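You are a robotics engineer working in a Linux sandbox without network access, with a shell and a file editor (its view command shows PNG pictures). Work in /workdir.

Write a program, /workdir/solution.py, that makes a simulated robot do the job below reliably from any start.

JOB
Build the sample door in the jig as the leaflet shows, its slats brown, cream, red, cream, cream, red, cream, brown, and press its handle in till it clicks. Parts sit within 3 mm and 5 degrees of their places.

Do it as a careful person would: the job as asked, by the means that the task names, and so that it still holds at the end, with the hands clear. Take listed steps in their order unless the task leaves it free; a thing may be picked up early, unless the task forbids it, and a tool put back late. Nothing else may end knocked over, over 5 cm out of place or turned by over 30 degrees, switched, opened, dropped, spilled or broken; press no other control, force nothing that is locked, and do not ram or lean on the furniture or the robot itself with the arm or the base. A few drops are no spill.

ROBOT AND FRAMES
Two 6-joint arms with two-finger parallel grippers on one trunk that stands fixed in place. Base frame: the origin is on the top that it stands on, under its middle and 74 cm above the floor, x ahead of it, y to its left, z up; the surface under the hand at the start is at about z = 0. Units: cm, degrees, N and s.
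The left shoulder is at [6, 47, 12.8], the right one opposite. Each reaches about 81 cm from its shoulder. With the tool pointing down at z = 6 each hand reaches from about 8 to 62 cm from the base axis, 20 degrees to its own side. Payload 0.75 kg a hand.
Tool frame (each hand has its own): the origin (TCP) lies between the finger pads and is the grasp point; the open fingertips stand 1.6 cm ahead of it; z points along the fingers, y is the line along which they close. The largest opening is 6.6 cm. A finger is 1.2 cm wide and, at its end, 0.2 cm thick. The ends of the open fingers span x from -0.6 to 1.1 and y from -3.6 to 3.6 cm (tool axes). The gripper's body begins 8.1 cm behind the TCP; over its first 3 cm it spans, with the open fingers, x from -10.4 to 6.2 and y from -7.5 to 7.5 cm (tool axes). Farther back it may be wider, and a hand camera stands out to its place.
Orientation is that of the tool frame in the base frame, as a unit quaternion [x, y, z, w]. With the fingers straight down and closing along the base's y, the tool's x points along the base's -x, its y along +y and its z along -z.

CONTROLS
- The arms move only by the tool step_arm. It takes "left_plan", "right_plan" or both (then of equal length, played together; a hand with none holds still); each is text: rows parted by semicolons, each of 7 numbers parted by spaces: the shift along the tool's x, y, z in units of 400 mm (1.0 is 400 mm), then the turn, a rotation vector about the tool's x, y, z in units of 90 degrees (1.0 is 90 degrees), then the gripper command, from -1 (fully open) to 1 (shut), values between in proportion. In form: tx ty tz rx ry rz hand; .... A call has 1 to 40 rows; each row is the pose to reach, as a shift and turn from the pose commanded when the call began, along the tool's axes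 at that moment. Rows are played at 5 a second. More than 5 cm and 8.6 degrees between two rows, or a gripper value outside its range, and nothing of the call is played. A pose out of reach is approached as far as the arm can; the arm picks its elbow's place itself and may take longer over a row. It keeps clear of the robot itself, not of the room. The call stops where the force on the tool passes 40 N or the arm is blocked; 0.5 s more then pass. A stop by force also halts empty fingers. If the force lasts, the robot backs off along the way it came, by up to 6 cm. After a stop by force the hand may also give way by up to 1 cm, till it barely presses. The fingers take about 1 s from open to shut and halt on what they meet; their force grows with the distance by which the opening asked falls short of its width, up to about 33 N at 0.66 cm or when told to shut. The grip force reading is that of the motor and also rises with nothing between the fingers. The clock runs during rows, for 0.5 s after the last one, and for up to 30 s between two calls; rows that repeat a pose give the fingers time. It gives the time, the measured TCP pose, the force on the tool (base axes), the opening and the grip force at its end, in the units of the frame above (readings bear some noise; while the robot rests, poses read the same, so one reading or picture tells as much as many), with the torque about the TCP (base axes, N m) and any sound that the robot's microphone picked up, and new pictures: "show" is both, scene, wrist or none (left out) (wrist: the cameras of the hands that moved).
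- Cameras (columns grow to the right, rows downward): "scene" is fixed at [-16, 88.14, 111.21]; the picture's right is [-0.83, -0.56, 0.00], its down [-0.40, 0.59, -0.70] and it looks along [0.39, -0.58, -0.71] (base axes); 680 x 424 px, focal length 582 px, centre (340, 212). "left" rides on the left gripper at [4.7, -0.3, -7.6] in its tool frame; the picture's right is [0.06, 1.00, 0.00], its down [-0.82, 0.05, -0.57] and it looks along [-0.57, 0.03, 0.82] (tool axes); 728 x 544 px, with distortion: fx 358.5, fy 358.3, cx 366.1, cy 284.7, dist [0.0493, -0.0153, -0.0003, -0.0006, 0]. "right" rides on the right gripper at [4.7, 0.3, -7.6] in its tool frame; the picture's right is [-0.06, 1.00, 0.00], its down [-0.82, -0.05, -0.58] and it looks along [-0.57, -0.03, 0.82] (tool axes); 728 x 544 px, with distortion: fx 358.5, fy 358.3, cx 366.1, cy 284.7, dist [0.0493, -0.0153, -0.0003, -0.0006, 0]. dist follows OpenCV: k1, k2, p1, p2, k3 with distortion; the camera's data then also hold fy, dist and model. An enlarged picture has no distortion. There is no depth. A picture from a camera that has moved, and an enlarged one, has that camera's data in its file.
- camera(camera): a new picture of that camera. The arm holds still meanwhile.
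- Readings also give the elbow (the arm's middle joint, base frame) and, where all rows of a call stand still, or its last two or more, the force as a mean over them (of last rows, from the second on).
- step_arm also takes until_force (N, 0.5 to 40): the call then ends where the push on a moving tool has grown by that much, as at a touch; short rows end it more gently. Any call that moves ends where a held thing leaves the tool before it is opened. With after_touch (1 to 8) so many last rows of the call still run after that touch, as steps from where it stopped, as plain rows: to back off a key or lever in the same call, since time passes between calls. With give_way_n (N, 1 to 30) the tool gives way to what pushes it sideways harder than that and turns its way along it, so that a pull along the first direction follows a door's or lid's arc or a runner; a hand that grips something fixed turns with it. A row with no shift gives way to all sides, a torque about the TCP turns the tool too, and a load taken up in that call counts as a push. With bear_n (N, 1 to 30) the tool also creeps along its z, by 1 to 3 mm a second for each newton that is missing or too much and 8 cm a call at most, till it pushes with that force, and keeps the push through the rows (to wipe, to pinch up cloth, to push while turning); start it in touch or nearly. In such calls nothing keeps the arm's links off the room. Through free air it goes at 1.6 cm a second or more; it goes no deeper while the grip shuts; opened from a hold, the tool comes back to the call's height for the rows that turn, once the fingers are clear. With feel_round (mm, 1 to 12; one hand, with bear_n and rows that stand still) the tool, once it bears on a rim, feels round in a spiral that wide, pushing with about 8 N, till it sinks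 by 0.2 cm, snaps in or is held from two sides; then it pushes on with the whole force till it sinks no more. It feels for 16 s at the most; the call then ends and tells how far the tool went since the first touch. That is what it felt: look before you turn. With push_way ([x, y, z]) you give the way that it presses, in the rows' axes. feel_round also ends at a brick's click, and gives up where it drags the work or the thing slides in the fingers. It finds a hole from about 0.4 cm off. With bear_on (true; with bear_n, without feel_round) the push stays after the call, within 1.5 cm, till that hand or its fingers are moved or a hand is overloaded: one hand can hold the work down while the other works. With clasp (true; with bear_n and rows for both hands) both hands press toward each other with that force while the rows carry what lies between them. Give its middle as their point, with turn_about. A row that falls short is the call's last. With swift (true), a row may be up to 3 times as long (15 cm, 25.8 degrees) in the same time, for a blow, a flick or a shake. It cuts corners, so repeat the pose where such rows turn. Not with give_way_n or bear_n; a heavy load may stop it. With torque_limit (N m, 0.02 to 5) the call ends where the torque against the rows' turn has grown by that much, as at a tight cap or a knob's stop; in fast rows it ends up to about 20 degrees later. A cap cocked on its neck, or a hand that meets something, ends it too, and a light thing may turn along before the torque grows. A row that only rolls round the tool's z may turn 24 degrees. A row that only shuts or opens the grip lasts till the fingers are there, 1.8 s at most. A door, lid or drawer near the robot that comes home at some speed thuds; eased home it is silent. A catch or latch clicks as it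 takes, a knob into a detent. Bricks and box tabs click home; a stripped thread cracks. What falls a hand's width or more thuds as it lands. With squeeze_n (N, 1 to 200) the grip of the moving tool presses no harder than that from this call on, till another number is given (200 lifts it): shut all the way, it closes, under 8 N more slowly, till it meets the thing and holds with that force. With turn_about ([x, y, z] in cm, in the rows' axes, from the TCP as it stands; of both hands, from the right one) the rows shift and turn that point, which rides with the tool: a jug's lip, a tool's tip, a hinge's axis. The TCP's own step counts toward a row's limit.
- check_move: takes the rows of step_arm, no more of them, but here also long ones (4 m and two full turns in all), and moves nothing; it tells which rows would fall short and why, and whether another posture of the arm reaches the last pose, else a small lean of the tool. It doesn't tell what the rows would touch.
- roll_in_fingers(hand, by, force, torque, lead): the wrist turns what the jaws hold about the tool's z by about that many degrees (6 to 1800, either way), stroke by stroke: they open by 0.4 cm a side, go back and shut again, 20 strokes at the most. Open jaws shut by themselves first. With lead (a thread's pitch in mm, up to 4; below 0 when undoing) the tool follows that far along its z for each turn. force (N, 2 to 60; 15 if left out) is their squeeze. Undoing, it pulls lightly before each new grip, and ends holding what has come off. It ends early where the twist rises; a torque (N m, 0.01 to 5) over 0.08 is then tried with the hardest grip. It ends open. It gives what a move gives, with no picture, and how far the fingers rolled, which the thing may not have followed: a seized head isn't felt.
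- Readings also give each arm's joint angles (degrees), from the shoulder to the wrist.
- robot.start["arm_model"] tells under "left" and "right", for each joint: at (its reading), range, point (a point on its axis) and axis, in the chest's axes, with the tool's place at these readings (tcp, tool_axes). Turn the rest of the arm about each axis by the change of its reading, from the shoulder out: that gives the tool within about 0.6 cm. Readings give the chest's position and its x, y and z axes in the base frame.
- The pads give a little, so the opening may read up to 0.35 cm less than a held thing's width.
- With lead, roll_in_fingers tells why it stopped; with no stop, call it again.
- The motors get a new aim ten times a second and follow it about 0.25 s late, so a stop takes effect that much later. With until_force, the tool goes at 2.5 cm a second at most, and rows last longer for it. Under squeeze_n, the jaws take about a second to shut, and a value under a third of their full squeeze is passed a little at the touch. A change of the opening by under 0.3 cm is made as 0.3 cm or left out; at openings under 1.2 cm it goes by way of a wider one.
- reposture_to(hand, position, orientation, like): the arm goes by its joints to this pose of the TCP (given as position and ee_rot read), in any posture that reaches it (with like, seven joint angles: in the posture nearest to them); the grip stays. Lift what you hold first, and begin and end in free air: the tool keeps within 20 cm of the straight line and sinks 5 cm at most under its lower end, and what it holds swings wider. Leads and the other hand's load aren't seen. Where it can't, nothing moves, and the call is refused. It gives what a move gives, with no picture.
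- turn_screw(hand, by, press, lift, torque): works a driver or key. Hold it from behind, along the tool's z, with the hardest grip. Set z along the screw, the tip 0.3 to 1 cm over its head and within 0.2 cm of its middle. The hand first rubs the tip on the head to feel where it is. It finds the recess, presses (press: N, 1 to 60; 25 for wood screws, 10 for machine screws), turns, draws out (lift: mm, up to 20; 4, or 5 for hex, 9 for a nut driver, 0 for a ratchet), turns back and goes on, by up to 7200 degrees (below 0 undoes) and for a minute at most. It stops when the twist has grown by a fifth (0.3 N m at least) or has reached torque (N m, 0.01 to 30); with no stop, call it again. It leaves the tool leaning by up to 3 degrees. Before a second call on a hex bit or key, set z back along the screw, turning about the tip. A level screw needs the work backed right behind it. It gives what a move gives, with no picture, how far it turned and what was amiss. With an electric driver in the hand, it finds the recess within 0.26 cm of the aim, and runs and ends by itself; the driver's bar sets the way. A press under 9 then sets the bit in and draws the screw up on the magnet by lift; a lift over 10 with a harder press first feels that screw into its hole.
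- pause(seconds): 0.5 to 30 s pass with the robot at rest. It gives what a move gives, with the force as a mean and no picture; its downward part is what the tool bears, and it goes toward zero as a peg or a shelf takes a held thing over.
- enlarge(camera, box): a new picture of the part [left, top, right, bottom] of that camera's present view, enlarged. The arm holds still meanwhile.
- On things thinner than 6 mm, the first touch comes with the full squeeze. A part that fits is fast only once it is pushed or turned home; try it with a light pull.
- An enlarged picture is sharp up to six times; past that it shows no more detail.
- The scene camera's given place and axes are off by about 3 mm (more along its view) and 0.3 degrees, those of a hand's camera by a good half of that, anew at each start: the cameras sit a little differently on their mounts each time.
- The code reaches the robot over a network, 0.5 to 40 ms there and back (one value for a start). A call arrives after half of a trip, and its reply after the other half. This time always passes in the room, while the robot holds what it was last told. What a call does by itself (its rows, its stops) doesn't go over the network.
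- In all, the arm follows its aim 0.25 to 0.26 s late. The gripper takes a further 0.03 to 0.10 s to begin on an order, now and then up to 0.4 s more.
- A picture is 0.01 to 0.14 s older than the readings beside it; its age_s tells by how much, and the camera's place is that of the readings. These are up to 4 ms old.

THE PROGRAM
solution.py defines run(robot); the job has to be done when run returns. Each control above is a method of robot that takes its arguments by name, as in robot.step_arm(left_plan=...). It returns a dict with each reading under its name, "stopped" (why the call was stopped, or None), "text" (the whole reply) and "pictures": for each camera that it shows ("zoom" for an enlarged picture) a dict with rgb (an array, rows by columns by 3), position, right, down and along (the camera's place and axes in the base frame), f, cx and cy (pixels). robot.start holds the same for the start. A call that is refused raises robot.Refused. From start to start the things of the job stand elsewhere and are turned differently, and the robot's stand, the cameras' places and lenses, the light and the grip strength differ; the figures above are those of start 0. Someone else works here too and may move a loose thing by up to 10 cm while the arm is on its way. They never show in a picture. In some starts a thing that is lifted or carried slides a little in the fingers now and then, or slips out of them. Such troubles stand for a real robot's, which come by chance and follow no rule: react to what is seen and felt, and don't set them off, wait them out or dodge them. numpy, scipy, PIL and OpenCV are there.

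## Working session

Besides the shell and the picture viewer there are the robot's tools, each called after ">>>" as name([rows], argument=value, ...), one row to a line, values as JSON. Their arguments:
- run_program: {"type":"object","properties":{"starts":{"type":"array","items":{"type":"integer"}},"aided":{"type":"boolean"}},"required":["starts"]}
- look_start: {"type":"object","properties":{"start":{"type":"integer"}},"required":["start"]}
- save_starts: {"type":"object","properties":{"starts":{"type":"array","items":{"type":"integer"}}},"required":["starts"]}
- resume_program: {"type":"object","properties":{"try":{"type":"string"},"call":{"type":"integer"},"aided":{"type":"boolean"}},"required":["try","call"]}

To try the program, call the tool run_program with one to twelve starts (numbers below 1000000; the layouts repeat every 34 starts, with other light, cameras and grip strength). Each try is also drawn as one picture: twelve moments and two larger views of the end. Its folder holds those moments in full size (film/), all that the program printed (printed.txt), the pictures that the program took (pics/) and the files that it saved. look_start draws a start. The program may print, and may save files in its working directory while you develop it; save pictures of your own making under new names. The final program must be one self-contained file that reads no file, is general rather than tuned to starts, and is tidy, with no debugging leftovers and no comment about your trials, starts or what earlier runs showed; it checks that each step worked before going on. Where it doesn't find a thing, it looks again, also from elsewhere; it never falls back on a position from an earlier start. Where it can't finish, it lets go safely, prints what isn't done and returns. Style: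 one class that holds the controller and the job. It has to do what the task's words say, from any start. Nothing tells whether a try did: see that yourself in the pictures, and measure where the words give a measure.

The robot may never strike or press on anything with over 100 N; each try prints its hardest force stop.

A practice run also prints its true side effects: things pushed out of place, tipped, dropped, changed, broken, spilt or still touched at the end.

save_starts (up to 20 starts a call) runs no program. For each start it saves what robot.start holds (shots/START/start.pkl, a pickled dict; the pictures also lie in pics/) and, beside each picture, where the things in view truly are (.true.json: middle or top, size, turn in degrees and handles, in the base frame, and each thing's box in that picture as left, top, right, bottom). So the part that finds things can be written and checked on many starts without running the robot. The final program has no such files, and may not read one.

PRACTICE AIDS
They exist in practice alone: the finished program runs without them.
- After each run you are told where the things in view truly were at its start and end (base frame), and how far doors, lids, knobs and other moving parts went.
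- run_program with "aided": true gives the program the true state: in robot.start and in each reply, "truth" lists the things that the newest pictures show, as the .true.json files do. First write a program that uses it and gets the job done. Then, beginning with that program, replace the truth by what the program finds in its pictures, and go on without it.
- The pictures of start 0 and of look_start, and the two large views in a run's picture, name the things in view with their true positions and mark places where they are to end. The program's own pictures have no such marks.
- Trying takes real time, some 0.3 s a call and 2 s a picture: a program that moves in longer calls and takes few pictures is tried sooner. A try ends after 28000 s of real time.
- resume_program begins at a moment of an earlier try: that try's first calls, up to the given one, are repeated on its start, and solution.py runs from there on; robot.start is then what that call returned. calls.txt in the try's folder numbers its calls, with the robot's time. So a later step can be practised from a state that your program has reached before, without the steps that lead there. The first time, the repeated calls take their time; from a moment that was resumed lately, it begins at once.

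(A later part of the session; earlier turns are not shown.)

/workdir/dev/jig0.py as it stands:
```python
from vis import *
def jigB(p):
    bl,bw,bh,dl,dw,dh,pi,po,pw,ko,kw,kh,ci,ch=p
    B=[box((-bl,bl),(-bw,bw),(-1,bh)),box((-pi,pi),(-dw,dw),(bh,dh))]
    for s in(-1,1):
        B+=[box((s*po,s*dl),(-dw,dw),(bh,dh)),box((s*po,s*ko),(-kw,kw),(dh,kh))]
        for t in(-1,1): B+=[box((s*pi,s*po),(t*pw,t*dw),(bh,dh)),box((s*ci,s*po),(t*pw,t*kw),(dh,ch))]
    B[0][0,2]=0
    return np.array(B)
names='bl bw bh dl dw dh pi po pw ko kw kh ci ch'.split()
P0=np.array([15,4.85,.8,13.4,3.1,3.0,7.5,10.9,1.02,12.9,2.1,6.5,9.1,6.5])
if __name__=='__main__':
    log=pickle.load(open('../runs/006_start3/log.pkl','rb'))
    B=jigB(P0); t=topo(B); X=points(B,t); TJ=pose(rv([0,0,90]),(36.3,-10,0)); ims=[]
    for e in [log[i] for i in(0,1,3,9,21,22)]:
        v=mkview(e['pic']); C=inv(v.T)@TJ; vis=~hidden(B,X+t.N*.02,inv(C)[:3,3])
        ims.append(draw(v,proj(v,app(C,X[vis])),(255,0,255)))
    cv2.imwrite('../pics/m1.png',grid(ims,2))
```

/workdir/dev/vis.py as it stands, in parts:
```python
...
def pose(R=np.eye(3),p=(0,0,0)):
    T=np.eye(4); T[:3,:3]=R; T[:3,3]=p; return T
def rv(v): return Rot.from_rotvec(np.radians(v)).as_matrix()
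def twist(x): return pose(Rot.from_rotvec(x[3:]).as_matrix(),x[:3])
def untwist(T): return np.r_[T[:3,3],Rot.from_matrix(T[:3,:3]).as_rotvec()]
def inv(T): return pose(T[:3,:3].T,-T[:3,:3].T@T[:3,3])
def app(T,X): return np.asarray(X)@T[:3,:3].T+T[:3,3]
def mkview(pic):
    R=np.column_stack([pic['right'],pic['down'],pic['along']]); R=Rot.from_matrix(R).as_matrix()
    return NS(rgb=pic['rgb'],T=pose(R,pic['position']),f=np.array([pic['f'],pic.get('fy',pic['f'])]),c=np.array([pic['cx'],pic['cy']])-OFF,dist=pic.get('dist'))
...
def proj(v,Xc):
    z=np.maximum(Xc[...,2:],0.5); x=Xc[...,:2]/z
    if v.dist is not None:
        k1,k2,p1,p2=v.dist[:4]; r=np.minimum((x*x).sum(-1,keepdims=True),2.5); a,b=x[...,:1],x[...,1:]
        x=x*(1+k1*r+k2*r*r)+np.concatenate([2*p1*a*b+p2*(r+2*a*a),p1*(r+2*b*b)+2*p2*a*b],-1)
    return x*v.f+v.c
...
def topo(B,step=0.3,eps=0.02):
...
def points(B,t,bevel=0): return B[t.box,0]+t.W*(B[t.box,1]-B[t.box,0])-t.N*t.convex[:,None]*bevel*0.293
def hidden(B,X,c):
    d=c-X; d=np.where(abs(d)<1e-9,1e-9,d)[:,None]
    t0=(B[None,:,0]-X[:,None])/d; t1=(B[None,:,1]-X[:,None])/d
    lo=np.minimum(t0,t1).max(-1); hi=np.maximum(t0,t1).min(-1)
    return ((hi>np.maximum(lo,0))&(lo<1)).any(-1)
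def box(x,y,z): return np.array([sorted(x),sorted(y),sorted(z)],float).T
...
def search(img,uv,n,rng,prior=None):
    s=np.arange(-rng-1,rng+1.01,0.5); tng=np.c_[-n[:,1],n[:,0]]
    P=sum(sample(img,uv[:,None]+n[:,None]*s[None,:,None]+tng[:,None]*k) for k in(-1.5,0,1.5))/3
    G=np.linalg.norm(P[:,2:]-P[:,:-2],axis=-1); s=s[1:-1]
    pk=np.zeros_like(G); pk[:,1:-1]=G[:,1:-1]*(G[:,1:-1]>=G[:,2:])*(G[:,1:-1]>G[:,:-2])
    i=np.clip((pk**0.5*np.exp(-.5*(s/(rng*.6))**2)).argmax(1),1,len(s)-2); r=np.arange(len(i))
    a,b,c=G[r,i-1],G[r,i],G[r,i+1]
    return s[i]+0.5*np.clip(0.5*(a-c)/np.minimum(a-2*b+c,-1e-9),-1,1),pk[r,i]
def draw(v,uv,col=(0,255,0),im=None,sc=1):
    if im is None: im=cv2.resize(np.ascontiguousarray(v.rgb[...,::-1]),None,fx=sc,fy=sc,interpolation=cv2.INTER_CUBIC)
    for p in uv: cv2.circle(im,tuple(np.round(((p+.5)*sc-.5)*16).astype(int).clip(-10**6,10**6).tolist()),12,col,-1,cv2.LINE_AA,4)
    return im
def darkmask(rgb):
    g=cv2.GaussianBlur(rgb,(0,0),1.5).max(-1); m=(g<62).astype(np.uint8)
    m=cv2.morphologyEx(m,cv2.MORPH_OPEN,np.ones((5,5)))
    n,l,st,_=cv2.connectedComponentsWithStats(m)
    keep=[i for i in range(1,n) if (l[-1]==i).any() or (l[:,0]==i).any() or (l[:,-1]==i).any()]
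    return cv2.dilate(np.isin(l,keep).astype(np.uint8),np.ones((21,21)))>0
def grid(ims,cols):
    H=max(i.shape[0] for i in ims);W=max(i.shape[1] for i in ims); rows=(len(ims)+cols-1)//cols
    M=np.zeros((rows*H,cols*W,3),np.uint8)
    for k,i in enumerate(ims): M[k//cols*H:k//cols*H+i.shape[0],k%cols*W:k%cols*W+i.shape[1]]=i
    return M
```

View /workdir/pics/m1.png

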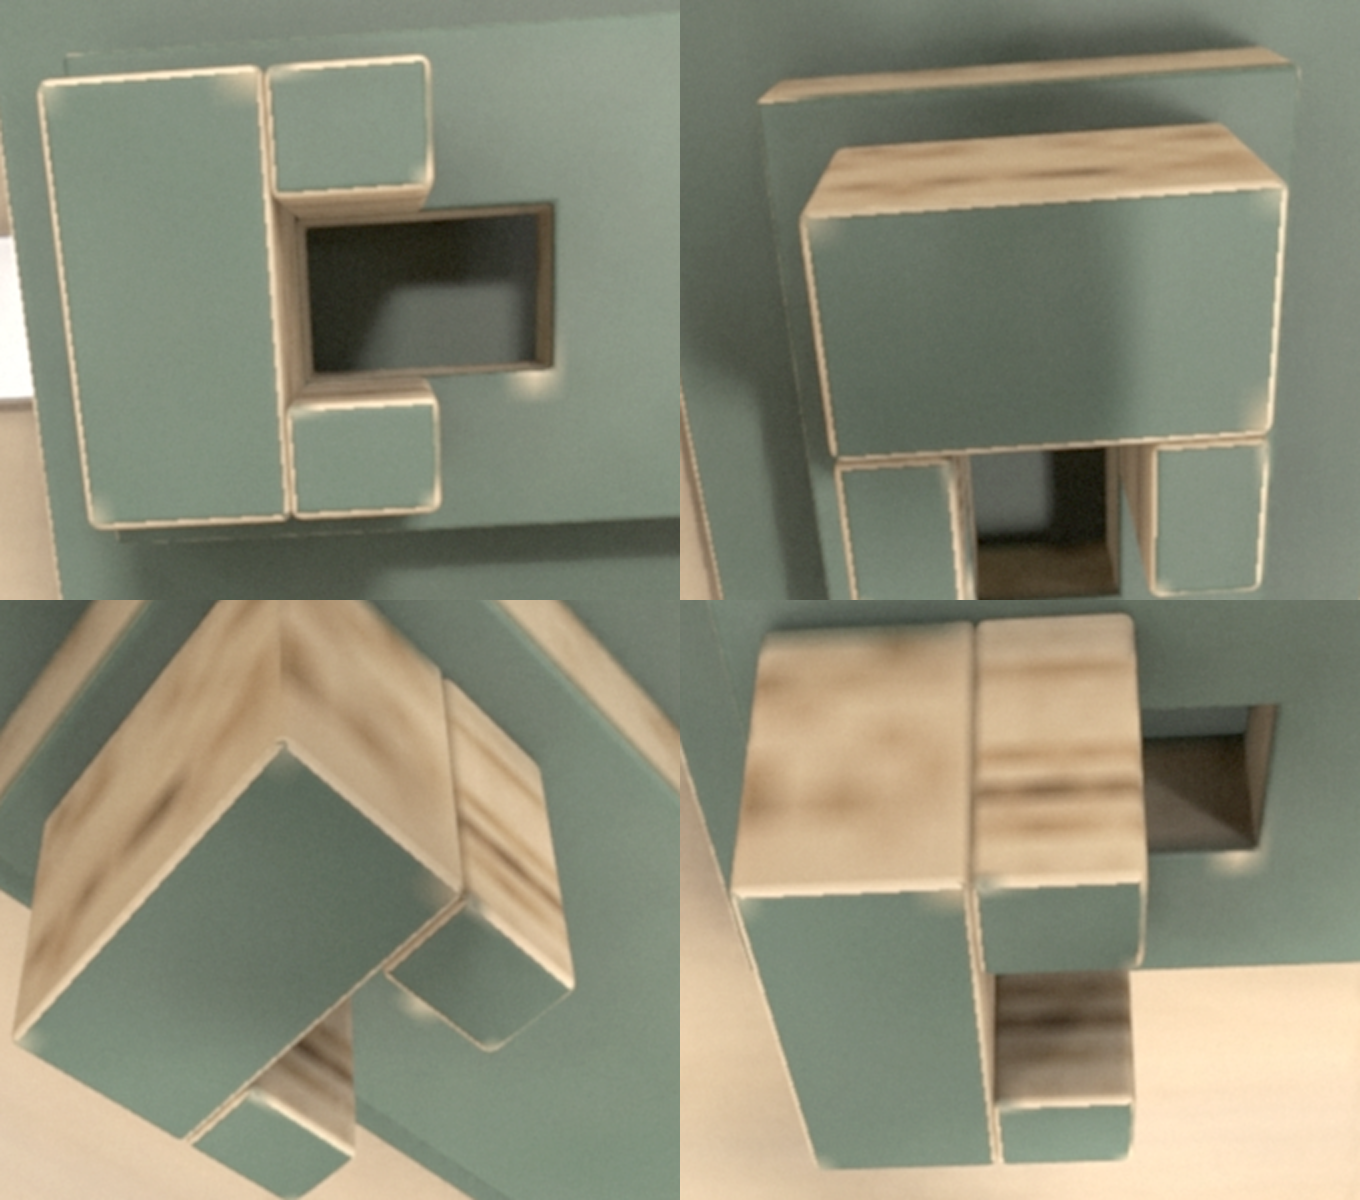

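```bash
cd /workdir/dev; cat > ba.py <<'E'
from vis import *
import sys
from jig0 import jigB,names
D=dict(zip(names,[15,4.85,.6,13.4,3.1,2.8,7.5,10.9,1.02,13.1,2.3,6.8,9.2,6.8]))
D.update(sl=8.25,ss=7.5,sw=.65,sh=1.6,st=.3,rl=8.25,rs=7.5,rw=.95,rh=3.,rt=.3,gw=.38,gd=.85,tl=12.,tw=1.6,th=.95,ol=3.1,ow=.22,nl=5.,nw=2.,nh=1.2,ml=3.2,mw=.3)
def mjig(D): return jigB([D[k] for k in names])
def mbar(l,s,w,h,t): return np.array([box((-s,s),(-w,w),(0,h)),box((s,l),(-t,t),(0,h)),box((-s,-l),(-t,t),(0,h))])
def mslat(D): return mbar(*[D[k] for k in'sl ss sw sh st'.split()])
def mrail(D): return mbar(*[D[k] for k in'rl rs rw rh rt'.split()])
def mslot(D):
    l,s,w,h,t=[D[k] for k in'rl rs rw rh rt'.split()]; a,b=D['ol'],D['ow']
    return np.array([box((s,l),(-t,t),(0,h)),box((-s,-l),(-t,t),(0,h)),box((-s,-a),(-w,w),(0,h)),box((s,a),(-w,w),(0,h)),box((-a,a),(b,w),(0,h)),box((-a,a),(-b,-w),(0,h)),box((-a,a),(-b,b),(0,h-1.2))])
def mstile(D):
    l,w,h,g,d=[D[k] for k in'tl tw th gw gd'.split()]
    return np.array([box((-l,l),(-w,w-d),(0,2*h)),box((-l,l),(w-d,w),(0,h-g)),box((-l,l),(w-d,w),(h+g,2*h))])
def mstand(D):
    l,w,h,a,b=[D[k] for k in'nl nw nh ml mw'.split()]
    return np.array([box((-l,-a),(-w,w),(0,h)),box((l,a),(-w,w),(0,h)),box((-a,a),(b,w),(0,h)),box((-a,a),(-b,-w),(0,h))])
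def planar(q): return pose(rv([0,0,q[2]]),(q[0],q[1],0))
def objects(truth,jig,stand):
    O=[NS(m=mjig,q=np.array(jig,float),bev=0.0,name='jig'),NS(m=mstand,q=np.array(stand,float),bev=0.0,name='stand')]
    for t in truth:
        n=t['name']; m=mslat if'slat'in n else mslot if'slotted'in n else mrail if'rail'in n else mstile if'stile'in n else None
        if m: O.append(NS(m=m,q=np.array([*t['centre'][:2],t['yaw']+(90 if m is mstile else 0)],float),bev=.06,name=n))
    for o in O: o.q0=o.q.copy(); o.t=topo(o.m(D),0.3)
    return O
def run(log,O,free,sched,fixo=(0,)):
    G=[]
    for e in log:
        v=mkview(e['pic']); v.img=cv2.GaussianBlur(np.sqrt(v.rgb.astype(np.float32))*16,(0,0),.7); v.mask=darkmask(v.rgb) if e['cam']!='scene' else np.zeros(v.rgb.shape[:2],bool)
        if'box'in e and G and e['cam']!='scene': G[-1].v.append(v)
        else: G.append(NS(v=[v],T=v.T.copy(),T0=v.T.copy(),e=e))
    nP=len(free); nO=len(O); N=nP+3*nO+6*len(G)
    for rng,mode in sched:
        H=np.zeros((N,N)); g=np.zeros(N); tot=[]
        Bs=[o.m(D) for o in O]; Xs=[points(B,o.t,o.bev) for B,o in zip(Bs,O)]
        dX=[[ (points(o.m({**D,k:D[k]+1e-4}),o.t,o.bev)-X)/1e-4 for k in free] for o,X in zip(O,Xs)]
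        for gi,gr in enumerate(G):
            gr.dbg=[]; gr.res=[]
            for v in gr.v:
                dbg=[]
                for oi,o in enumerate(O):
                    X=Xs[oi]; To=planar(o.q); C=inv(gr.T)@To; Xc=app(C,X); uv=proj(v,Xc); h,w=v.mask.shape
                    ok=(Xc[:,2]>3)&(uv[:,0]>6)&(uv[:,0]<w-6)&(uv[:,1]>6)&(uv[:,1]<h-6)&(np.linalg.norm(Xc,axis=1)<(45 if gr.e['cam']!='scene' else 200))&(X[:,2]>.1)
                    i=np.nonzero(ok)[0]; i=i[~v.mask[uv[i,1].astype(int),uv[i,0].astype(int)]]
                    for oj,o2 in enumerate(O):
                        if len(i)==0: break
                        M=inv(planar(o2.q)); i=i[~hidden(Bs[oj],app(M@To,X[i]+o.t.N[i]*.04),app(M,gr.T[:3,3]))]
                    if len(i)<5: continue
                    Xc=Xc[i]; uv=uv[i]; J=np.stack([(proj(v,Xc+1e-4*a)-uv)/1e-4 for a in np.eye(3)],-1)
                    tg=np.einsum('nij,nj->ni',J,C[:3,o.t.axis[i]].T); tg/=np.linalg.norm(tg,axis=1,keepdims=True); n=np.c_[-tg[:,1],tg[:,0]]
                    k=v.f[0]/358 if gr.e['cam']!='scene' else 1
                    r,st=search(v.img,uv,n,round(rng*k**.7)); a=np.einsum('ni,nij->nj',n,J)
                    wt=np.clip(st/15,0,1)/(1+(r/(max(rng*k**.7/4,.6)))**2)
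                    ao=a@C[:3,:3]; aw=a@gr.T[:3,:3].T; Xw=app(To,X[i])-To[:3,3]
                    A=np.c_[np.array([(ao*d[i]).sum(1) for d in dX[oi]]).T,aw[:,:2],np.radians(np.cross(Xw,aw)[:,2]),-a,-np.cross(Xc,a)]
                    idx=np.r_[np.arange(nP),nP+3*oi+np.arange(3),nP+3*nO+6*gi+np.arange(6)]
                    H[np.ix_(idx,idx)]+=A.T@(A*wt[:,None]); g[idx]+=A.T@(wt*r); tot+=list(r[st>10]); gr.res+=list(r[st>10]); dbg.append(uv)
                gr.dbg.append(np.vstack(dbg) if dbg else np.zeros((0,2)))
        pr=np.r_[np.full(nP,1e9 if mode<2 else 300.),np.tile([30,30,3.],nO),np.tile([3,3,3,1e3,1e3,1e3],len(G))]
        for oi in range(nO):
            if mode==0 and oi!=1: pr[nP+3*oi:nP+3*oi+3]=1e9
            elif oi>1:
                s=slice(nP+3*oi,nP+3*oi+3); w=np.array([300,300,3.]); pr[s]=w; g[s]+=w*(O[oi].q0-O[oi].q)
        x=np.linalg.solve(H+np.diag(pr),g)
        for k,d in zip(free,x): D[k]+=d
        for oi,o in enumerate(O): o.q+=x[nP+3*oi:nP+3*oi+3]
        for gi,gr in enumerate(G): gr.T=gr.T@twist(x[nP+3*nO+6*gi:][:6])
        print(rng,mode,len(tot),np.median(np.abs(tot)).round(3),flush=True)
    return G
if __name__=='__main__':
    l5=pickle.load(open('../runs/005_start3/log.pkl','rb')); l6=pickle.load(open('../runs/006_start3/log.pkl','rb'))
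    import json
    truth=json.load(open('../shots/3/pics/000_scene.true.json'))['things']
    from bp import bp
    print([bp('../runs/003_start3/pics/006_zoom.json',uv,1.2) for uv in[(599,260),(631,294)]])
    O=objects(truth,(36.3,-10,90),(23.4,-25.3,90))
    free=[k for k in D if k not in('sl','rl','tl')]
    G=run(l6+l5[4:],O,free,[(24,0)]*5+[(14,0)]*4+[(8,1)]*3+[(6,2)]*6+[(4,2)]*5+[(2.5,2)]*6)
    print({k:round(float(v),3) for k,v in D.items()})
    for o in O: print(o.name,o.q.round(2),(o.q-o.q0).round(2))
    for gr in G:
        d=untwist(inv(gr.T0)@gr.T); print(gr.e['cam'],gr.e['tag'],len(gr.res),np.median(np.abs(gr.res)).round(2) if gr.res else 0,(gr.T[:3,3]-gr.T0[:3,3]).round(2),np.degrees(gr.T0[:3,:3]@d[3:]).round(2),np.degrees(d[3:]).round(2))
    pickle.dump(dict(D=D,G=[(g.T,g.T0,g.e['cam'],g.e['reading'],len(g.res),np.median(np.abs(g.res)) if g.res else 9) for g in G]),open('ba3.pkl','wb'))
    ims=[draw(G[i].v[j],G[i].dbg[j],(255,0,255)) for i,j in[(2,0),(11,1),(13,1),(-2,1),(-3,1),(-10,1)]]
    cv2.imwrite('../pics/m1.png',grid(ims,2))
E
time python3 ba.py
```

```text
[array([ 23.96108122, -21.97931219,   1.2       ]), array([ 20.46315314, -21.9087172 ,   1.2       ])]
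24 0 44046 6.884
24 0 44811 4.974
24 0 45126 3.919
24 0 45347 3.473
24 0 45598 3.265
14 0 42425 2.366
14 0 42638 2.171
14 0 42791 2.083
14 0 42813 2.038
8 1 38718 1.59
8 1 38779 1.472
8 1 38726 1.421
6 2 36687 1.265
6 2 36999 1.023
6 2 37345 0.918
6 2 37518 0.859
6 2 37656 0.836
6 2 37833 0.821
4 2 35577 0.711
4 2 35663 0.672
4 2 35738 0.651
4 2 35747 0.641
4 2 35794 0.632
2.5 2 34229 0.575
2.5 2 34210 0.551
2.5 2 34181 0.536
2.5 2 34194 0.527
2.5 2 34208 0.52
2.5 2 34216 0.514
{'bl': 14.93, 'bw': 4.924, 'bh': 0.526, 'dl': 13.473, 'dw': 3.013, 'dh': 2.576, 'pi': 7.457, 'po': 10.73, 'pw': 1.007, 'ko': 12.962, 'kw': 2.149, 'kh': 6.468, 'ci': 9.138, 'ch': 6.518, 'sl': 8.25, 'ss': 7.449, 'sw': 0.64, 'sh': 1.21, 'st': 0.269, 'rl': 8.25, 'rs': 7.468, 'rw': 0.944, 'rh': 2.769, 'rt': 0.309, 'gw': 0.326, 'gd': 0.86, 'tl': 12.0, 'tw': 1.594, 'th': 0.823, 'ol': 3.056, 'ow': 0.158, 'nl': 4.854, 'nw': 2.01, 'nh': 0.938, 'ml': 3.159, 'mw': 0.005}
jig [ 36.09 -10.05  89.78] [-0.21 -0.05 -0.22]
stand [ 23.82 -25.9   90.77] [ 0.42 -0.6   0.77]
grooved oak stile [ 47.3  -41.58   2.79] [-0.    0.02 -0.21]
grooved oak stile [ 43.51 -51.41  10.77] [ 0.01 -0.01 -0.23]
plain oak rail [ 24.84  -9.41 -94.66] [ 0.04 -0.01  0.34]
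walnut slat [ 42.7   21.83 -84.23] [ 0.   -0.07  0.77]
maple slat [ 24.19  26.06 -89.44] [-0.01  0.06  0.56]
cherry slat [  54.63  -16.46 -123.84] [ 0.03 -0.06  0.16]
maple slat [ 33.44  24.94 -95.56] [-0.16  0.04  0.44]
plain oak rail [ 22.74 -37.87  18.01] [-0.06  0.03  0.01]
maple slat [ 49.17  16.06 -81.05] [ 0.07 -0.04 -0.05]
cherry slat [  12.12    8.76 -104.61] [-0.18  0.06  1.39]
maple slat [ 19.42  16.32 -97.58] [ 0.02  0.02 -0.58]
walnut slat [32.94  8.45 -5.48] [ 0.14 -0.05 -0.48]
slotted oak rail [ 11.1  -14.69 -73.02] [ 0.1   0.01 -0.02]
scene scene 1331 0.28 [ 0.83  0.26 -0.3 ] [-0.06  0.27 -0.2 ] [-0.19  0.29  0.04]
right jig 2016 0.39 [ 0.55 -0.09 -0.67] [-1.17  0.61 -0.12] [ 0.54 -1.09 -0.53]
right jig 1702 0.65 [ 0.78 -0.29 -0.65] [-1.05  0.38 -0.3 ] [ 0.33 -0.85 -0.71]
right jig 1373 0.53 [ 1.24 -0.17 -0.35] [-1.16  1.39 -0.43] [ 1.76 -0.58 -0.18]
right jig 1480 0.82 [ 0.41  0.05 -0.59] [-1.24  0.37 -0.11] [ 1.23 -0.32 -0.21]
right jig 1381 0.36 [ 0.51 -0.02 -0.63] [-0.77  0.96 -0.11] [0.82 0.51 0.77]
right jig 1388 0.46 [ 0.73 -0.17 -0.58] [-0.76  0.85 -0.03] [0.81 0.73 0.35]
right jig 1416 0.46 [ 0.52 -0.03 -0.64] [-0.9   0.85 -0.05] [0.22 0.91 0.81]
right jig 1455 0.29 [ 0.6  -0.18 -0.66] [-0.98  0.56 -0.16] [ 0.94 -0.57 -0.29]
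right jig 1650 0.5 [ 0.73 -0.21 -0.7 ] [-1.17  0.6  -0.32] [ 0.09 -1.14 -0.72]
right jig 832 1.08 [-0.5   0.24 -3.11] [-2.03 -5.79 -0.98] [-5.89 -1.17 -1.61]
right pocket 770 0.39 [ 0.51 -0.24 -0.6 ] [-0.64  1.09 -0.04] [ 1.05 -0.65 -0.27]
right pocket 1467 0.35 [ 0.38 -0.03 -0.63] [-0.81  0.78 -0.11] [0.85 0.49 0.55]
right pocket 892 0.41 [ 0.51 -0.08 -0.72] [-0.78  0.61 -0.04] [ 0.98 -0.14 -0.12]
right pocket 748 0.39 [ 0.81 -0.32 -0.69] [-1.18  0.25 -0.43] [ 0.19 -0.89 -0.9 ]
left jig 714 0.81 [ 1.85 -0.29  0.06] [0.74 2.74 1.5 ] [ 2.72  1.53 -0.78]
left jig 550 0.9 [ 0.37  0.55 -3.62] [-0.65 -2.61  0.03] [-2.57 -0.45 -0.63]
left jig 450 1.04 [ 2.44 -0.96  4.37] [1.48 9.85 1.36] [ 9.46  0.12 -3.42]
left jig 1007 0.98 [-1.37  0.12  0.54] [-0.95  0.41  3.3 ] [-0.56  2.03 -2.75]
left jig 1140 0.59 [-0.77  2.1  -0.4 ] [-3.9   0.41  2.64] [-3.85  1.64 -2.19]
left jig 764 1.14 [-1.85  0.43  1.12] [-0.1  -3.47  0.25] [-0.28  3.14  1.46]
left jig 748 0.53 [-0.43  1.93 -0.42] [-4.14  0.42  2.87] [-3.49  3.65 -0.09]
left jig 876 0.79 [-1.19 -0.54  0.2 ] [-1.3   0.6   2.57] [-0.21  0.71 -2.85]
left jig 645 0.95 [-0.1   4.14 -1.23] [-8.19  1.44 -3.05] [ 4.81 -6.81 -3.01]
left jig 674 1.05 [-0.28  0.06  0.11] [-2.84  0.75  0.26] [ 0.83 -0.05 -2.83]
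left pocket 254 0.93 [ 1.34 -0.86 -0.23] [1.44 4.08 0.61] [ 3.94  1.89 -0.15]
left pocket 934 0.64 [-0.49  0.62 -0.44] [-3.32  0.7   3.29] [-3.26  1.64 -3.  ]
left pocket 363 0.77 [-0.39  0.05  0.88] [-0.35  2.98  1.36] [ 1.88  0.35 -2.68]
left pocket 356 1.16 [-0.85  1.55 -0.41] [-3.42 -0.82 -3.7 ] [-0.22 -4.82 -1.66]
right stile end 322 0.28 [ 0.43 -0.07 -0.61] [-0.18  1.19 -0.  ] [ 1.17 -0.18 -0.17]
right stile side 492 0.2 [ 1.1  -0.79  1.86] [ 3.97  2.15 -0.36] [4.46 0.15 0.76]
right stile side 442 0.19 [ 0.02  0.55 -0.39] [-0.65  0.37 -0.03] [0.74 0.03 0.08]
right stile side 322 0.42 [ 0.8   0.35 -5.68] [-10.5    1.41  -0.64] [-10.26  -2.2   -1.58]
right handle 578 0.34 [ 0.79 -0.31 -0.6 ] [-1.34  0.69  0.11] [ 0.61 -1.08 -0.85]
right handle 490 0.55 [ 0.96 -0.61 -0.48] [-0.34  1.77  0.49] [0.74 1.55 0.72]
right handle 65 0.4 [-0.36 -0.38  0.09] [ 0.61 -1.39 -0.01] [ 0.82 -0.97 -0.83]
right slotted 426 0.6 [ 1.37 -1.64 -0.69] [3.42 2.22 0.55] [-3.66  1.79  0.52]
right stand 967 0.45 [ 0.56 -0.12 -0.63] [-1.35  0.62  0.  ] [ 1.16 -0.76 -0.52]
right rail 736 0.53 [ 0.68 -0.15 -0.52] [-1.45  0.69 -0.15] [ 1.27 -0.82 -0.56]
real	0m46.830s
user	1m20.497s
sys	0m0.682s
```

View /workdir/pics/m1.png

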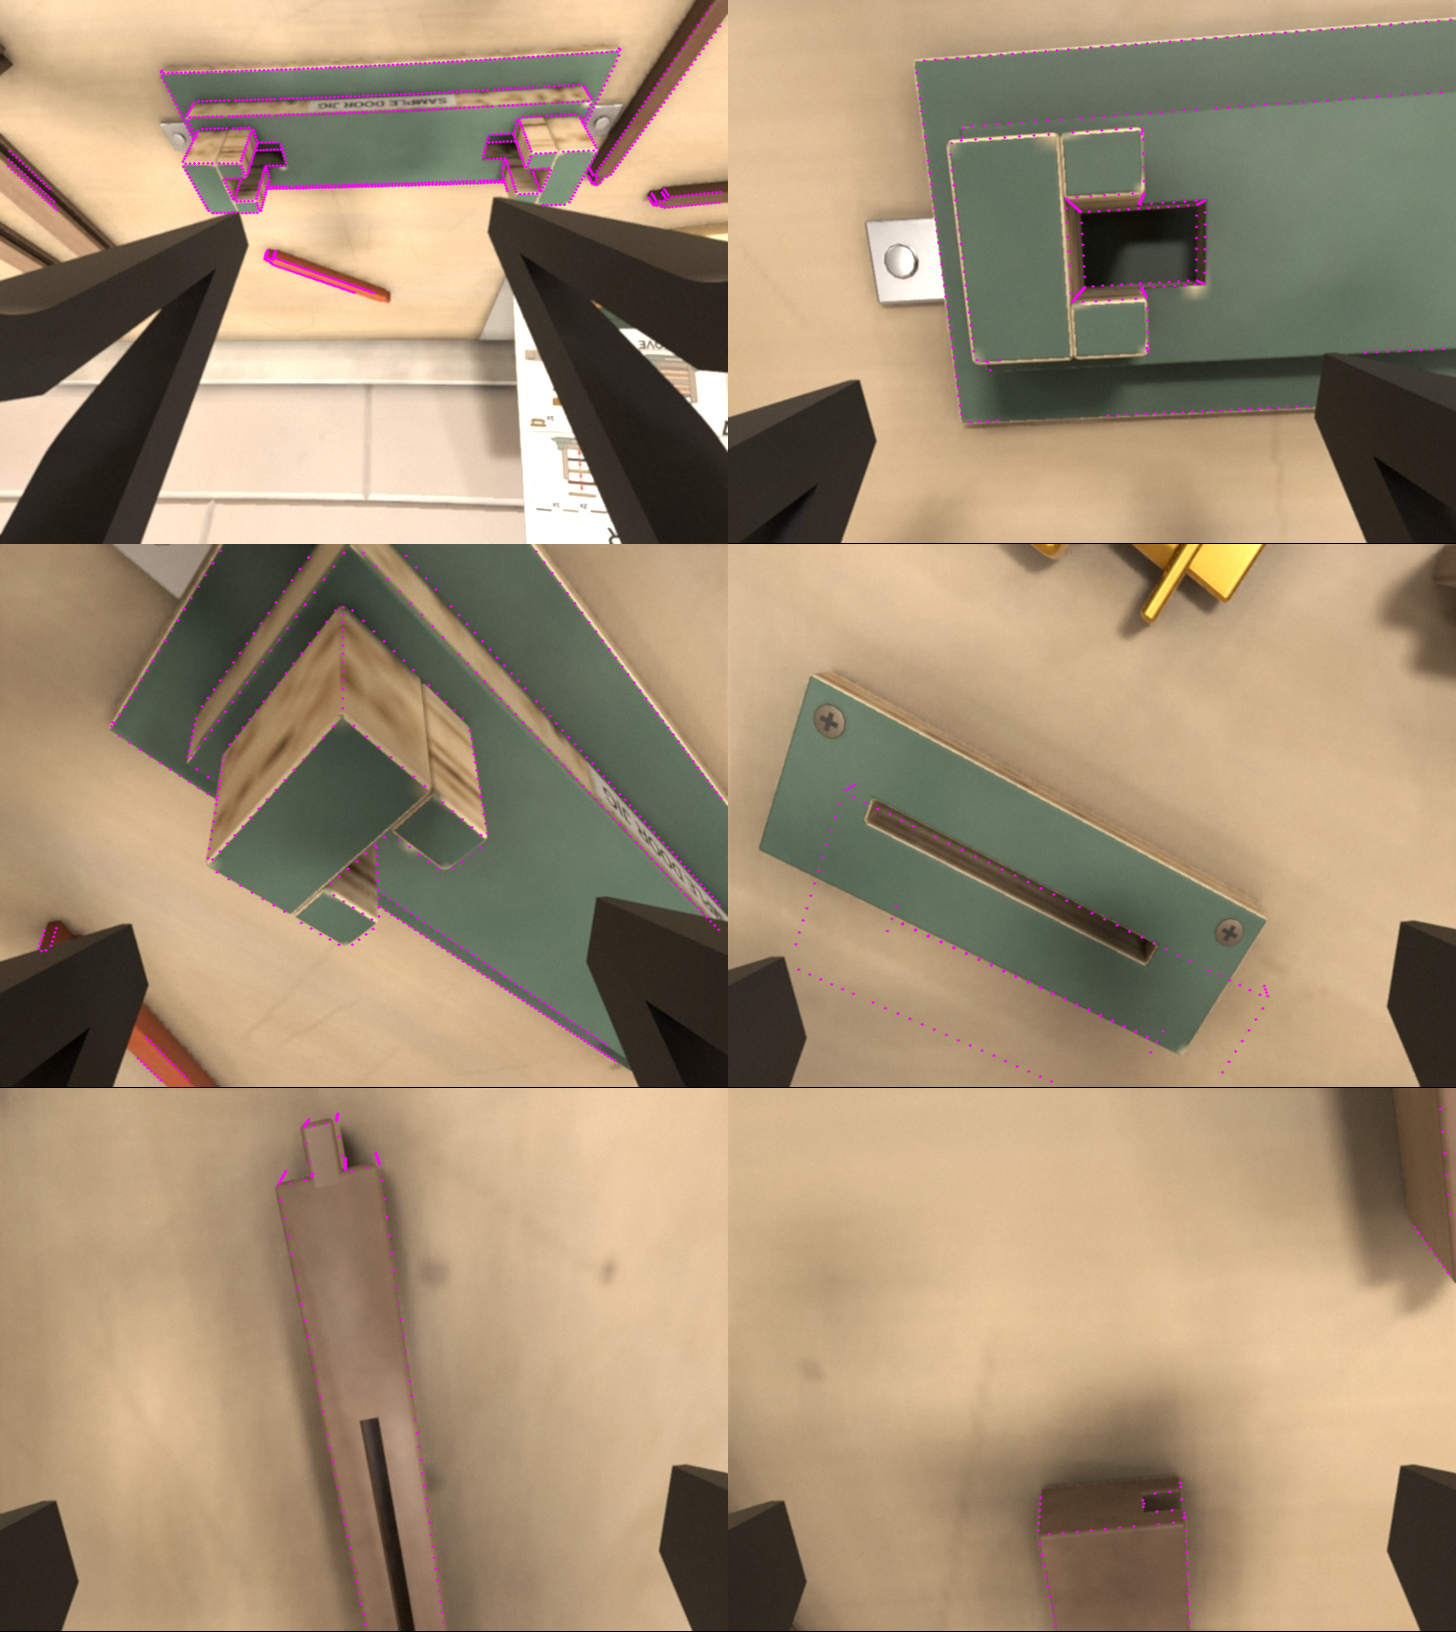

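```bash
cd /workdir/dev; cat > kin.py <<'E'
from vis import *
IDX=[0,1,3,4,5,6]
class Arm:
    def __init__(s,start,h):
        m=start['arm_model'][h]; c=np.array(start['chest position'])
        s.at=np.array(m['at'])[IDX]; s.pt=np.array(m['point'])[IDX]+c; a=np.array(m['axis'])[IDX]; s.ax=a/np.linalg.norm(a,axis=1,keepdims=True)
        s.T0=pose(Rot.from_matrix(np.array(m['tool_axes']).T).as_matrix(),np.array(m['tcp'])+c); s.rng=np.array(m['range'])[IDX]
    def fk(s,q,full=False):
        T=np.eye(4); P=[];A=[]
        for p,a,d in zip(s.pt,s.ax,q-s.at):
            P.append(app(T,p)); A.append(T[:3,:3]@a); R=rv(a*d); T=T@pose(R,p-R@p)
        T=T@s.T0
        return (T,np.array(P),np.array(A)) if full else T
    def jac(s,q):
        T,P,A=s.fk(q,True); return np.r_[np.radians(np.cross(A,T[:3,3]-P)).T,A.T]
    def ik(s,T,q,n=20):
        q=np.array(q,float)
        for _ in range(n):
            F=s.fk(q); e=np.r_[T[:3,3]-F[:3,3],Rot.from_matrix(T[:3,:3]@F[:3,:3].T).as_rotvec(degrees=True)]
            if abs(e).max()<1e-4: break
            J=s.jac(q); d=np.linalg.solve(J.T@J+1e-5*np.eye(6),J.T@e); q+=d*min(1,20/abs(d).max())
        return q
def readT(r,h): return pose(Rot.from_quat(r[h+'_ee_rot']).as_matrix(),r[h+'_position'])
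def readq(r,h): return np.array(r[h+'_joint angles'])[IDX]
if __name__=='__main__':
    np.set_printoptions(suppress=True,linewidth=200,precision=3)
    st=pickle.load(open('../shots/3/start.pkl','rb'))
    b=pickle.load(open('ba3.pkl','rb'))
    for T,T0,h,r,n,m in b['G'][1::2]:
        A=Arm(st,h); F=A.fk(readq(r,h)); X=readT(r,h); d=untwist(inv(X)@F); c=untwist(inv(X)@T0)
        print(h,d[:3],np.degrees(d[3:]),c[:3],np.degrees(c[3:]),r['chest position'])
    for i in range(0,34,4):
        st=pickle.load(open(f'../shots/{i}/start.pkl','rb'))
        for h in('left','right'):
            A=Arm(st,h); T,P,X=A.fk(np.zeros(6),True); p=st[h] if h in st else st['pictures'][h]
            print(i,h,P[1],P[2]-P[1],P[4]-P[2],T[:3,3]-P[4],p['f'],p['cx'],p['cy'],p['dist'][:2])
    print(T,P,X)
E
python3 kin.py
```

```text
right [-0.018 -0.056 -0.05 ] [-0.112 -0.042  0.124] [ 4.746  0.217 -7.604] [-26.867 -28.615  90.255] [0.01, -0.01, 12.79]
right [-0.019  0.001  0.002] [-0.022 -0.016 -0.045] [ 4.751  0.286 -7.638] [-26.814 -28.557  90.098] [0.01, -0.01, 12.79]
right [ 0.042  0.004 -0.052] [ 0.042  0.028 -0.065] [ 4.706  0.397 -7.655] [-26.734 -28.43   90.134] [0.01, -0.01, 12.79]
right [-0.015  0.01  -0.025] [0.082 0.006 0.072] [ 4.633  0.418 -7.596] [-26.778 -28.419  90.288] [0.01, -0.01, 12.79]
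right [-0.02  -0.008 -0.006] [ 0.012 -0.042 -0.028] [ 4.726  0.203 -7.614] [-26.872 -28.697  90.193] [0.01, -0.01, 12.79]
right [ 0.016 -0.003  0.034] [-0.036  0.083  0.022] [ 4.746  0.226 -7.583] [-26.817 -28.598  90.233] [0.01, -0.01, 12.79]
right [-0.001  0.008  0.029] [ 0.037  0.088 -0.059] [ 4.74   0.331 -7.641] [-26.718 -28.572  90.184] [0.01, -0.01, 12.79]
left [-0.027  0.026  0.034] [-0.051  0.061 -0.008] [ 4.6   -0.15  -7.549] [-28.057 -26.554  83.655] [0.01, -0.01, 12.79]
left [0.007 0.03  0.048] [-0.082  0.029 -0.158] [ 4.675 -0.153 -7.584] [-28.164 -26.62   83.573] [0.01, -0.01, 12.79]
left [-0.041  0.001 -0.001] [ 0.022 -0.067 -0.043] [ 4.772 -0.238 -7.677] [-28.21  -26.545  83.634] [0.01, -0.01, 12.79]
left [-0.007  0.053 -0.017] [0.021 0.047 0.071] [ 4.734 -0.294 -7.625] [-28.147 -26.524  83.69 ] [0.01, -0.01, 12.79]
left [ 0.055 -0.015  0.026] [0.086 0.001 0.028] [ 4.596 -0.161 -7.582] [-27.901 -26.574  83.53 ] [0.01, -0.01, 12.79]
left [ 0.002  0.03  -0.01 ] [ 0.12   0.038 -0.104] [ 4.604 -0.157 -7.64 ] [-27.951 -26.55   83.549] [0.01, -0.01, 12.79]
left [0.017 0.026 0.018] [-0.013 -0.084  0.01 ] [ 4.72  -0.169 -7.614] [-28.217 -26.66   83.602] [0.01, -0.01, 12.79]
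right [ 0.004 -0.     0.001] [ 0.005  0.037 -0.102] [ 4.766  0.212 -7.63 ] [-26.831 -28.66   90.022] [0.01, -0.01, 12.79]
right [-0.015 -0.028 -0.014] [ 0.043  0.014 -0.012] [ 4.719  0.348 -7.639] [-26.75  -28.484  90.167] [0.01, -0.01, 12.79]
right [ 0.    -0.029  0.002] [ 0.03  -0.042  0.012] [ 4.785  0.224 -7.601] [-26.892 -28.695  90.171] [0.01, -0.01, 12.79]
right [0.036 0.007 0.006] [ 0.018 -0.061  0.015] [ 4.59   0.372 -7.605] [-26.923 -28.423  90.237] [0.01, -0.01, 12.79]
right [-0.046 -0.02  -0.017] [-0.082 -0.09   0.021] [ 4.754  0.283 -7.594] [-26.806 -28.643  90.233] [0.01, -0.01, 12.79]
0 left [ 5.99 46.99 12.8 ] [ 5.949 -0.003 30.006] [ 0.001  0.001 29.997] [-0.016  0.001 19.972] 358.5 366.1 284.7 [ 0.049 -0.015]
0 right [  5.99 -47.01  12.8 ] [ 5.957  0.    30.001] [-0.008 -0.    30.004] [-0.014  0.002 19.973] 358.5 366.1 284.7 [ 0.049 -0.015]
4 left [ 5.99 47.02 12.8 ] [ 5.954  0.005 30.   ] [-0.01  -0.008 30.001] [-0.008  0.002 19.983] 358.5 366.1 284.7 [ 0.049 -0.015]
4 right [  5.99 -46.98  12.8 ] [ 5.95  -0.006 30.007] [ 0.003  0.009 30.004] [-0.005 -0.002 19.983] 358.5 366.1 284.7 [ 0.049 -0.015]
8 left [ 6.  47.  12.8] [ 5.956 -0.    30.003] [-0.008 -0.001 30.   ] [-0.015 -0.004 19.982] 358.5 366.1 284.7 [ 0.049 -0.015]
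8 right [  6.  -47.   12.8] [ 5.956  0.001 30.007] [-0.003 -0.004 29.995] [-0.001  0.004 19.973] 358.5 366.1 284.7 [ 0.049 -0.015]
12 left [ 6.   47.01 12.8 ] [ 5.953  0.006 30.005] [ 0.003 -0.003 30.   ] [-0.001 -0.001 19.973] 358.5 366.1 284.7 [ 0.049 -0.015]
12 right [  6.   -46.99  12.8 ] [ 5.949 -0.004 30.001] [-0.004  0.002 30.001] [-0.013 -0.003 19.972] 358.5 366.1 284.7 [ 0.049 -0.015]
16 left [ 5.99 47.01 12.8 ] [ 5.952  0.005 30.005] [-0.002 -0.001 30.006] [ 0.002  0.001 19.983] 358.5 366.1 284.7 [ 0.049 -0.015]
16 right [  5.99 -46.99  12.8 ] [ 5.952 -0.004 30.007] [ 0.    -0.001 29.994] [-0.007  0.    19.973] 358.5 366.1 284.7 [ 0.049 -0.015]
20 left [ 5.99 47.01 12.79] [ 5.95  -0.    30.001] [-0.002  0.002 30.011] [-0.005 -0.001 19.983] 358.5 366.1 284.7 [ 0.049 -0.015]
20 right [  5.99 -46.99  12.79] [ 5.951  0.002 30.004] [ 0.004 -0.    30.006] [ 0.001 -0.002 19.973] 358.5 366.1 284.7 [ 0.049 -0.015]
24 left [ 6.01 46.98 12.79] [ 5.957 -0.002 30.003] [ 0.003  0.003 29.999] [-0.003 -0.005 19.972] 358.5 366.1 284.7 [ 0.049 -0.015]
24 right [  6.01 -47.02  12.79] [ 5.957  0.005 30.003] [ 0.005 -0.008 30.   ] [-0.     0.008 19.978] 358.5 366.1 284.7 [ 0.049 -0.015]
28 left [ 6.   47.02 12.81] [ 5.956 -0.004 30.004] [-0.001  0.005 29.994] [-0.004  0.007 19.972] 358.5 366.1 284.7 [ 0.049 -0.015]
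28 right [  6.   -46.98  12.81] [ 5.961 -0.002 30.004] [-0.003  0.009 29.998] [-0.01  -0.003 19.982] 358.5 366.1 284.7 [ 0.049 -0.015]
32 left [ 6.   47.01 12.8 ] [ 5.958 -0.002 29.999] [ 0.     0.007 29.998] [-0.001 -0.009 19.972] 358.5 366.1 284.7 [ 0.049 -0.015]
32 right [  6.   -46.99  12.8 ] [ 5.952 -0.002 30.006] [ 0.007  0.008 30.003] [-0.012 -0.002 19.972] 358.5 366.1 284.7 [ 0.049 -0.015]
[[  1.     -0.001  -0.001  11.947]
 [  0.001   1.     -0.    -46.985]
 [  0.001   0.      1.     92.781]
 [  0.      0.      0.      1.   ]] [[  6.    -46.99    8.   ]
 [  6.    -46.99   12.8  ]
 [ 11.952 -46.992  42.806]
 [ 11.956 -46.991  62.807]
 [ 11.959 -46.984  72.809]
 [ 11.958 -46.984  83.28 ]] [[ 0.  0.  1.]
 [-0.  1.  0.]
 [-0.  1.  0.]
 [ 0.  0.  1.]
 [ 0.  1. -0.]
 [ 0.  0.  1.]]
```

```bash
cd /workdir/dev; cat > cal.py <<'E'
from kin import *
from scipy.optimize import least_squares
np.set_printoptions(suppress=True,linewidth=200,precision=2)
def mount(h):
    s=1 if h=='left' else -1
    return None
def grav(A,q):
    T,P,X=A.fk(q,True)
    coms=[(P[1]+P[2])/2,(P[2]+P[3])/2,(P[3]+P[4])/2,(P[4]+P[5])/2,app(T,[0,0,-9])]; ms=[.8,.32,.41,.12,.8]
    return np.array([sum(np.cross(c-P[j],[0,0,-9.81*m])@X[j] for k,(c,m) in enumerate(zip(coms,ms)) if k+1>=j) for j in range(6)])/100
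st=pickle.load(open('../shots/3/start.pkl','rb'))
b=pickle.load(open('ba3.pkl','rb'))
for h in('right','left'):
    A=Arm(st,h)
    for T,T0,c,r,n,m in b['G']:
        if c!=h or m>.66: continue
        X=readT(r,h); q=A.ik(X,readq(r,h)); M=inv(X)@T0
        q2=A.ik(T@inv(M),q); print(h,q,q2-q,grav(A,q),n,round(m,2),(T@inv(M))[:3,3]-X[:3,3])
E
python3 cal.py
```

```text
right [ 50.58  27.26  48.33   2.87 107.82  51.44] [-0.51  1.09 -0.38 -0.31  0.6  -0.44] [ 0.    7.67  3.84 -0.04 -0.05  0.  ] 2016 0.39 [ 0.46 -0.26 -0.7 ]
right [ 70.7    7.67  85.76 -19.57  81.35  72.28] [-1.19  0.57  0.51  0.07 -0.26 -0.87] [ 0.    6.1   4.11  0.31  0.08 -0.  ] 1702 0.65 [ 0.74 -0.43 -0.69]
right [ 68.93 -14.51 116.92 -23.12  56.33  48.08] [-2.87  1.45 -0.81  2.11 -0.06 -3.29] [ 0.    3.93  4.28  0.29  0.29 -0.  ] 1373 0.53 [ 1.17 -0.31 -0.59]
right [ 39.13   5.39  88.17  10.85  77.16 -52.22] [-0.5   1.38 -0.53  0.05  0.45 -0.32] [ 0.    5.93  4.17 -0.17  0.14 -0.  ] 1381 0.36 [ 0.42 -0.11 -0.73]
right [ 54.06  35.48  38.74  -6.75 113.75 -38.6 ] [-0.82  1.29 -0.94  0.09  0.68 -0.86] [ 0.    8.22  3.74  0.1  -0.13  0.  ] 1388 0.46 [ 0.61 -0.28 -0.63]
right [ 44.58  24.78  62.12   4.21  94.18 -84.99] [-0.44  1.44 -1.05 -0.06  0.87 -0.33] [ 0.    7.62  4.   -0.07 -0.02 -0.  ] 1416 0.46 [ 0.41 -0.14 -0.65]
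right [53.97 13.9  74.98 -2.89 87.76 24.02] [-0.75  0.94  0.04 -0.1   0.11 -0.6 ] [ 0.    6.69  4.08  0.05  0.05 -0.  ] 1455 0.29 [ 0.53 -0.31 -0.75]
right [ 62.21  19.61  66.7  -10.76  92.69  81.34] [-0.92  0.92 -0.06 -0.02  0.33 -0.68] [ 0.    7.19  4.03  0.17  0.02 -0.  ] 1650 0.5 [ 0.65 -0.37 -0.71]
right [36.72 21.2  79.74  6.73 89.32 36.11] [-0.65  1.3  -0.6   0.01  0.63 -0.56] [ 0.    7.09  3.79 -0.11 -0.16  0.  ] 770 0.39 [ 0.35 -0.34 -0.65]
right [ 40.08  10.16  95.69   3.31  72.07 -51.01] [-0.35  1.32 -0.47 -0.13  0.27 -0.19] [ 0.    6.15  3.91 -0.05  0.03 -0.  ] 1467 0.35 [ 0.29 -0.13 -0.7 ]
right [ 40.95  -7.48 121.86   2.3   41.34  -5.85] [-0.67  1.62 -0.28  0.12 -0.35 -0.76] [ 0.    4.45  4.05 -0.02  0.38 -0.  ] 892 0.41 [ 0.46 -0.15 -0.84]
right [ 59.75  -2.26 118.47 -33.55  53.01  77.38] [-1.38  1.33 -0.12 -0.38 -0.43 -0.66] [ 0.    4.8   3.84  0.37  0.09 -0.  ] 748 0.39 [ 0.79 -0.47 -0.72]
right [ 13.7  -24.82 138.22  -3.31  55.07  15.51] [-0.54  2.07 -0.2   0.22 -0.7  -0.6 ] [ 0.    2.44  3.88  0.04  0.18 -0.  ] 322 0.28 [ 0.3  -0.09 -0.73]
right [ 22.71   2.5  104.66 -12.8   69.58  76.53] [-3.39  0.72 -4.22  5.14  3.29 -5.04] [ 0.    5.37  3.91  0.18  0.04 -0.  ] 492 0.2 [ 0.82 -0.35  1.4 ]
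right [ -9.22   4.68 101.56  12.32  71.61 -82.73] [ 1.09  0.23  0.54 -0.73 -0.75  1.21] [ 0.    5.59  3.91 -0.18  0.03 -0.  ] 442 0.19 [-0.01  0.48 -0.47]
right [ 19.02  40.46  45.87 -12.26  95.83  97.67] [ 2.3   6.37 -1.03 -9.12  0.44  2.77] [ 0.    8.81  3.98  0.2  -0.03 -0.  ] 322 0.42 [ 0.58 -0.72 -4.48]
right [ 72.68 -22.76 139.76   1.96  63.68  71.64] [-2.47  1.35  0.38  0.19 -0.15 -2.67] [ 0.    2.35  3.58 -0.02 -0.01  0.  ] 578 0.34 [ 0.7  -0.48 -0.65]
right [ 69.04 -33.31 148.21   0.24  58.47 -10.97] [-5.21  0.74  0.69  2.45 -0.26 -6.79] [ 0.    1.45  3.76 -0.    0.11 -0.  ] 490 0.55 [ 0.7  -0.64 -0.55]
right [ 56.66 -22.69 141.57   7.03  61.82 -96.92] [ 0.81 -1.77  1.24 -0.89 -0.87  1.16] [ 0.    2.29  3.52 -0.09 -0.01 -0.  ] 65 0.4 [-0.18 -0.3   0.01]
right [ 80.48  -6.42 115.55  -1.82  74.07 -19.09] [-4.29 -3.35  4.32  2.85 -3.9  -5.77] [ 0.    4.27  3.75  0.03 -0.05  0.  ] 426 0.6 [ 1.03 -1.18 -0.41]
right [ 57.11 -12.47 125.31   0.27  70.38  26.7 ] [-1.02  1.59 -0.02 -0.31 -0.11 -0.91] [ 0.    3.53  3.66 -0.   -0.05  0.  ] 967 0.45 [ 0.48 -0.3  -0.71]
right [ 63.9   -7.31 121.86  -5.41  60.55  36.35] [-1.3   1.45 -0.32  0.08  0.37 -1.22] [ 0.    4.16  3.74  0.07  0.08 -0.  ] 736 0.53 [ 0.6  -0.34 -0.64]
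left [ 48.79  10.96  82.46   9.24  74.61 -42.94] [-2.21 -5.06  7.44  3.2  -4.93 -0.78] [ 0.    6.53  4.21 -0.14  0.19  0.  ] 1140 0.59 [-0.5   1.72  0.06]
left [ 42.58  25.67  67.36  17.65  83.76 -89.09] [-2.33 -4.54  7.98  3.69 -5.62 -1.73] [ 0.    7.77  4.08 -0.28  0.05  0.  ] 748 0.53 [-0.18  1.34  0.03]
left [ 47.19  13.75  95.24   6.26  64.27 -44.92] [-1.15 -1.83  3.25  3.03 -3.46  0.68] [ 0.    6.51  3.92 -0.09  0.11  0.  ] 934 0.64 [-0.22  0.26 -0.09]
```

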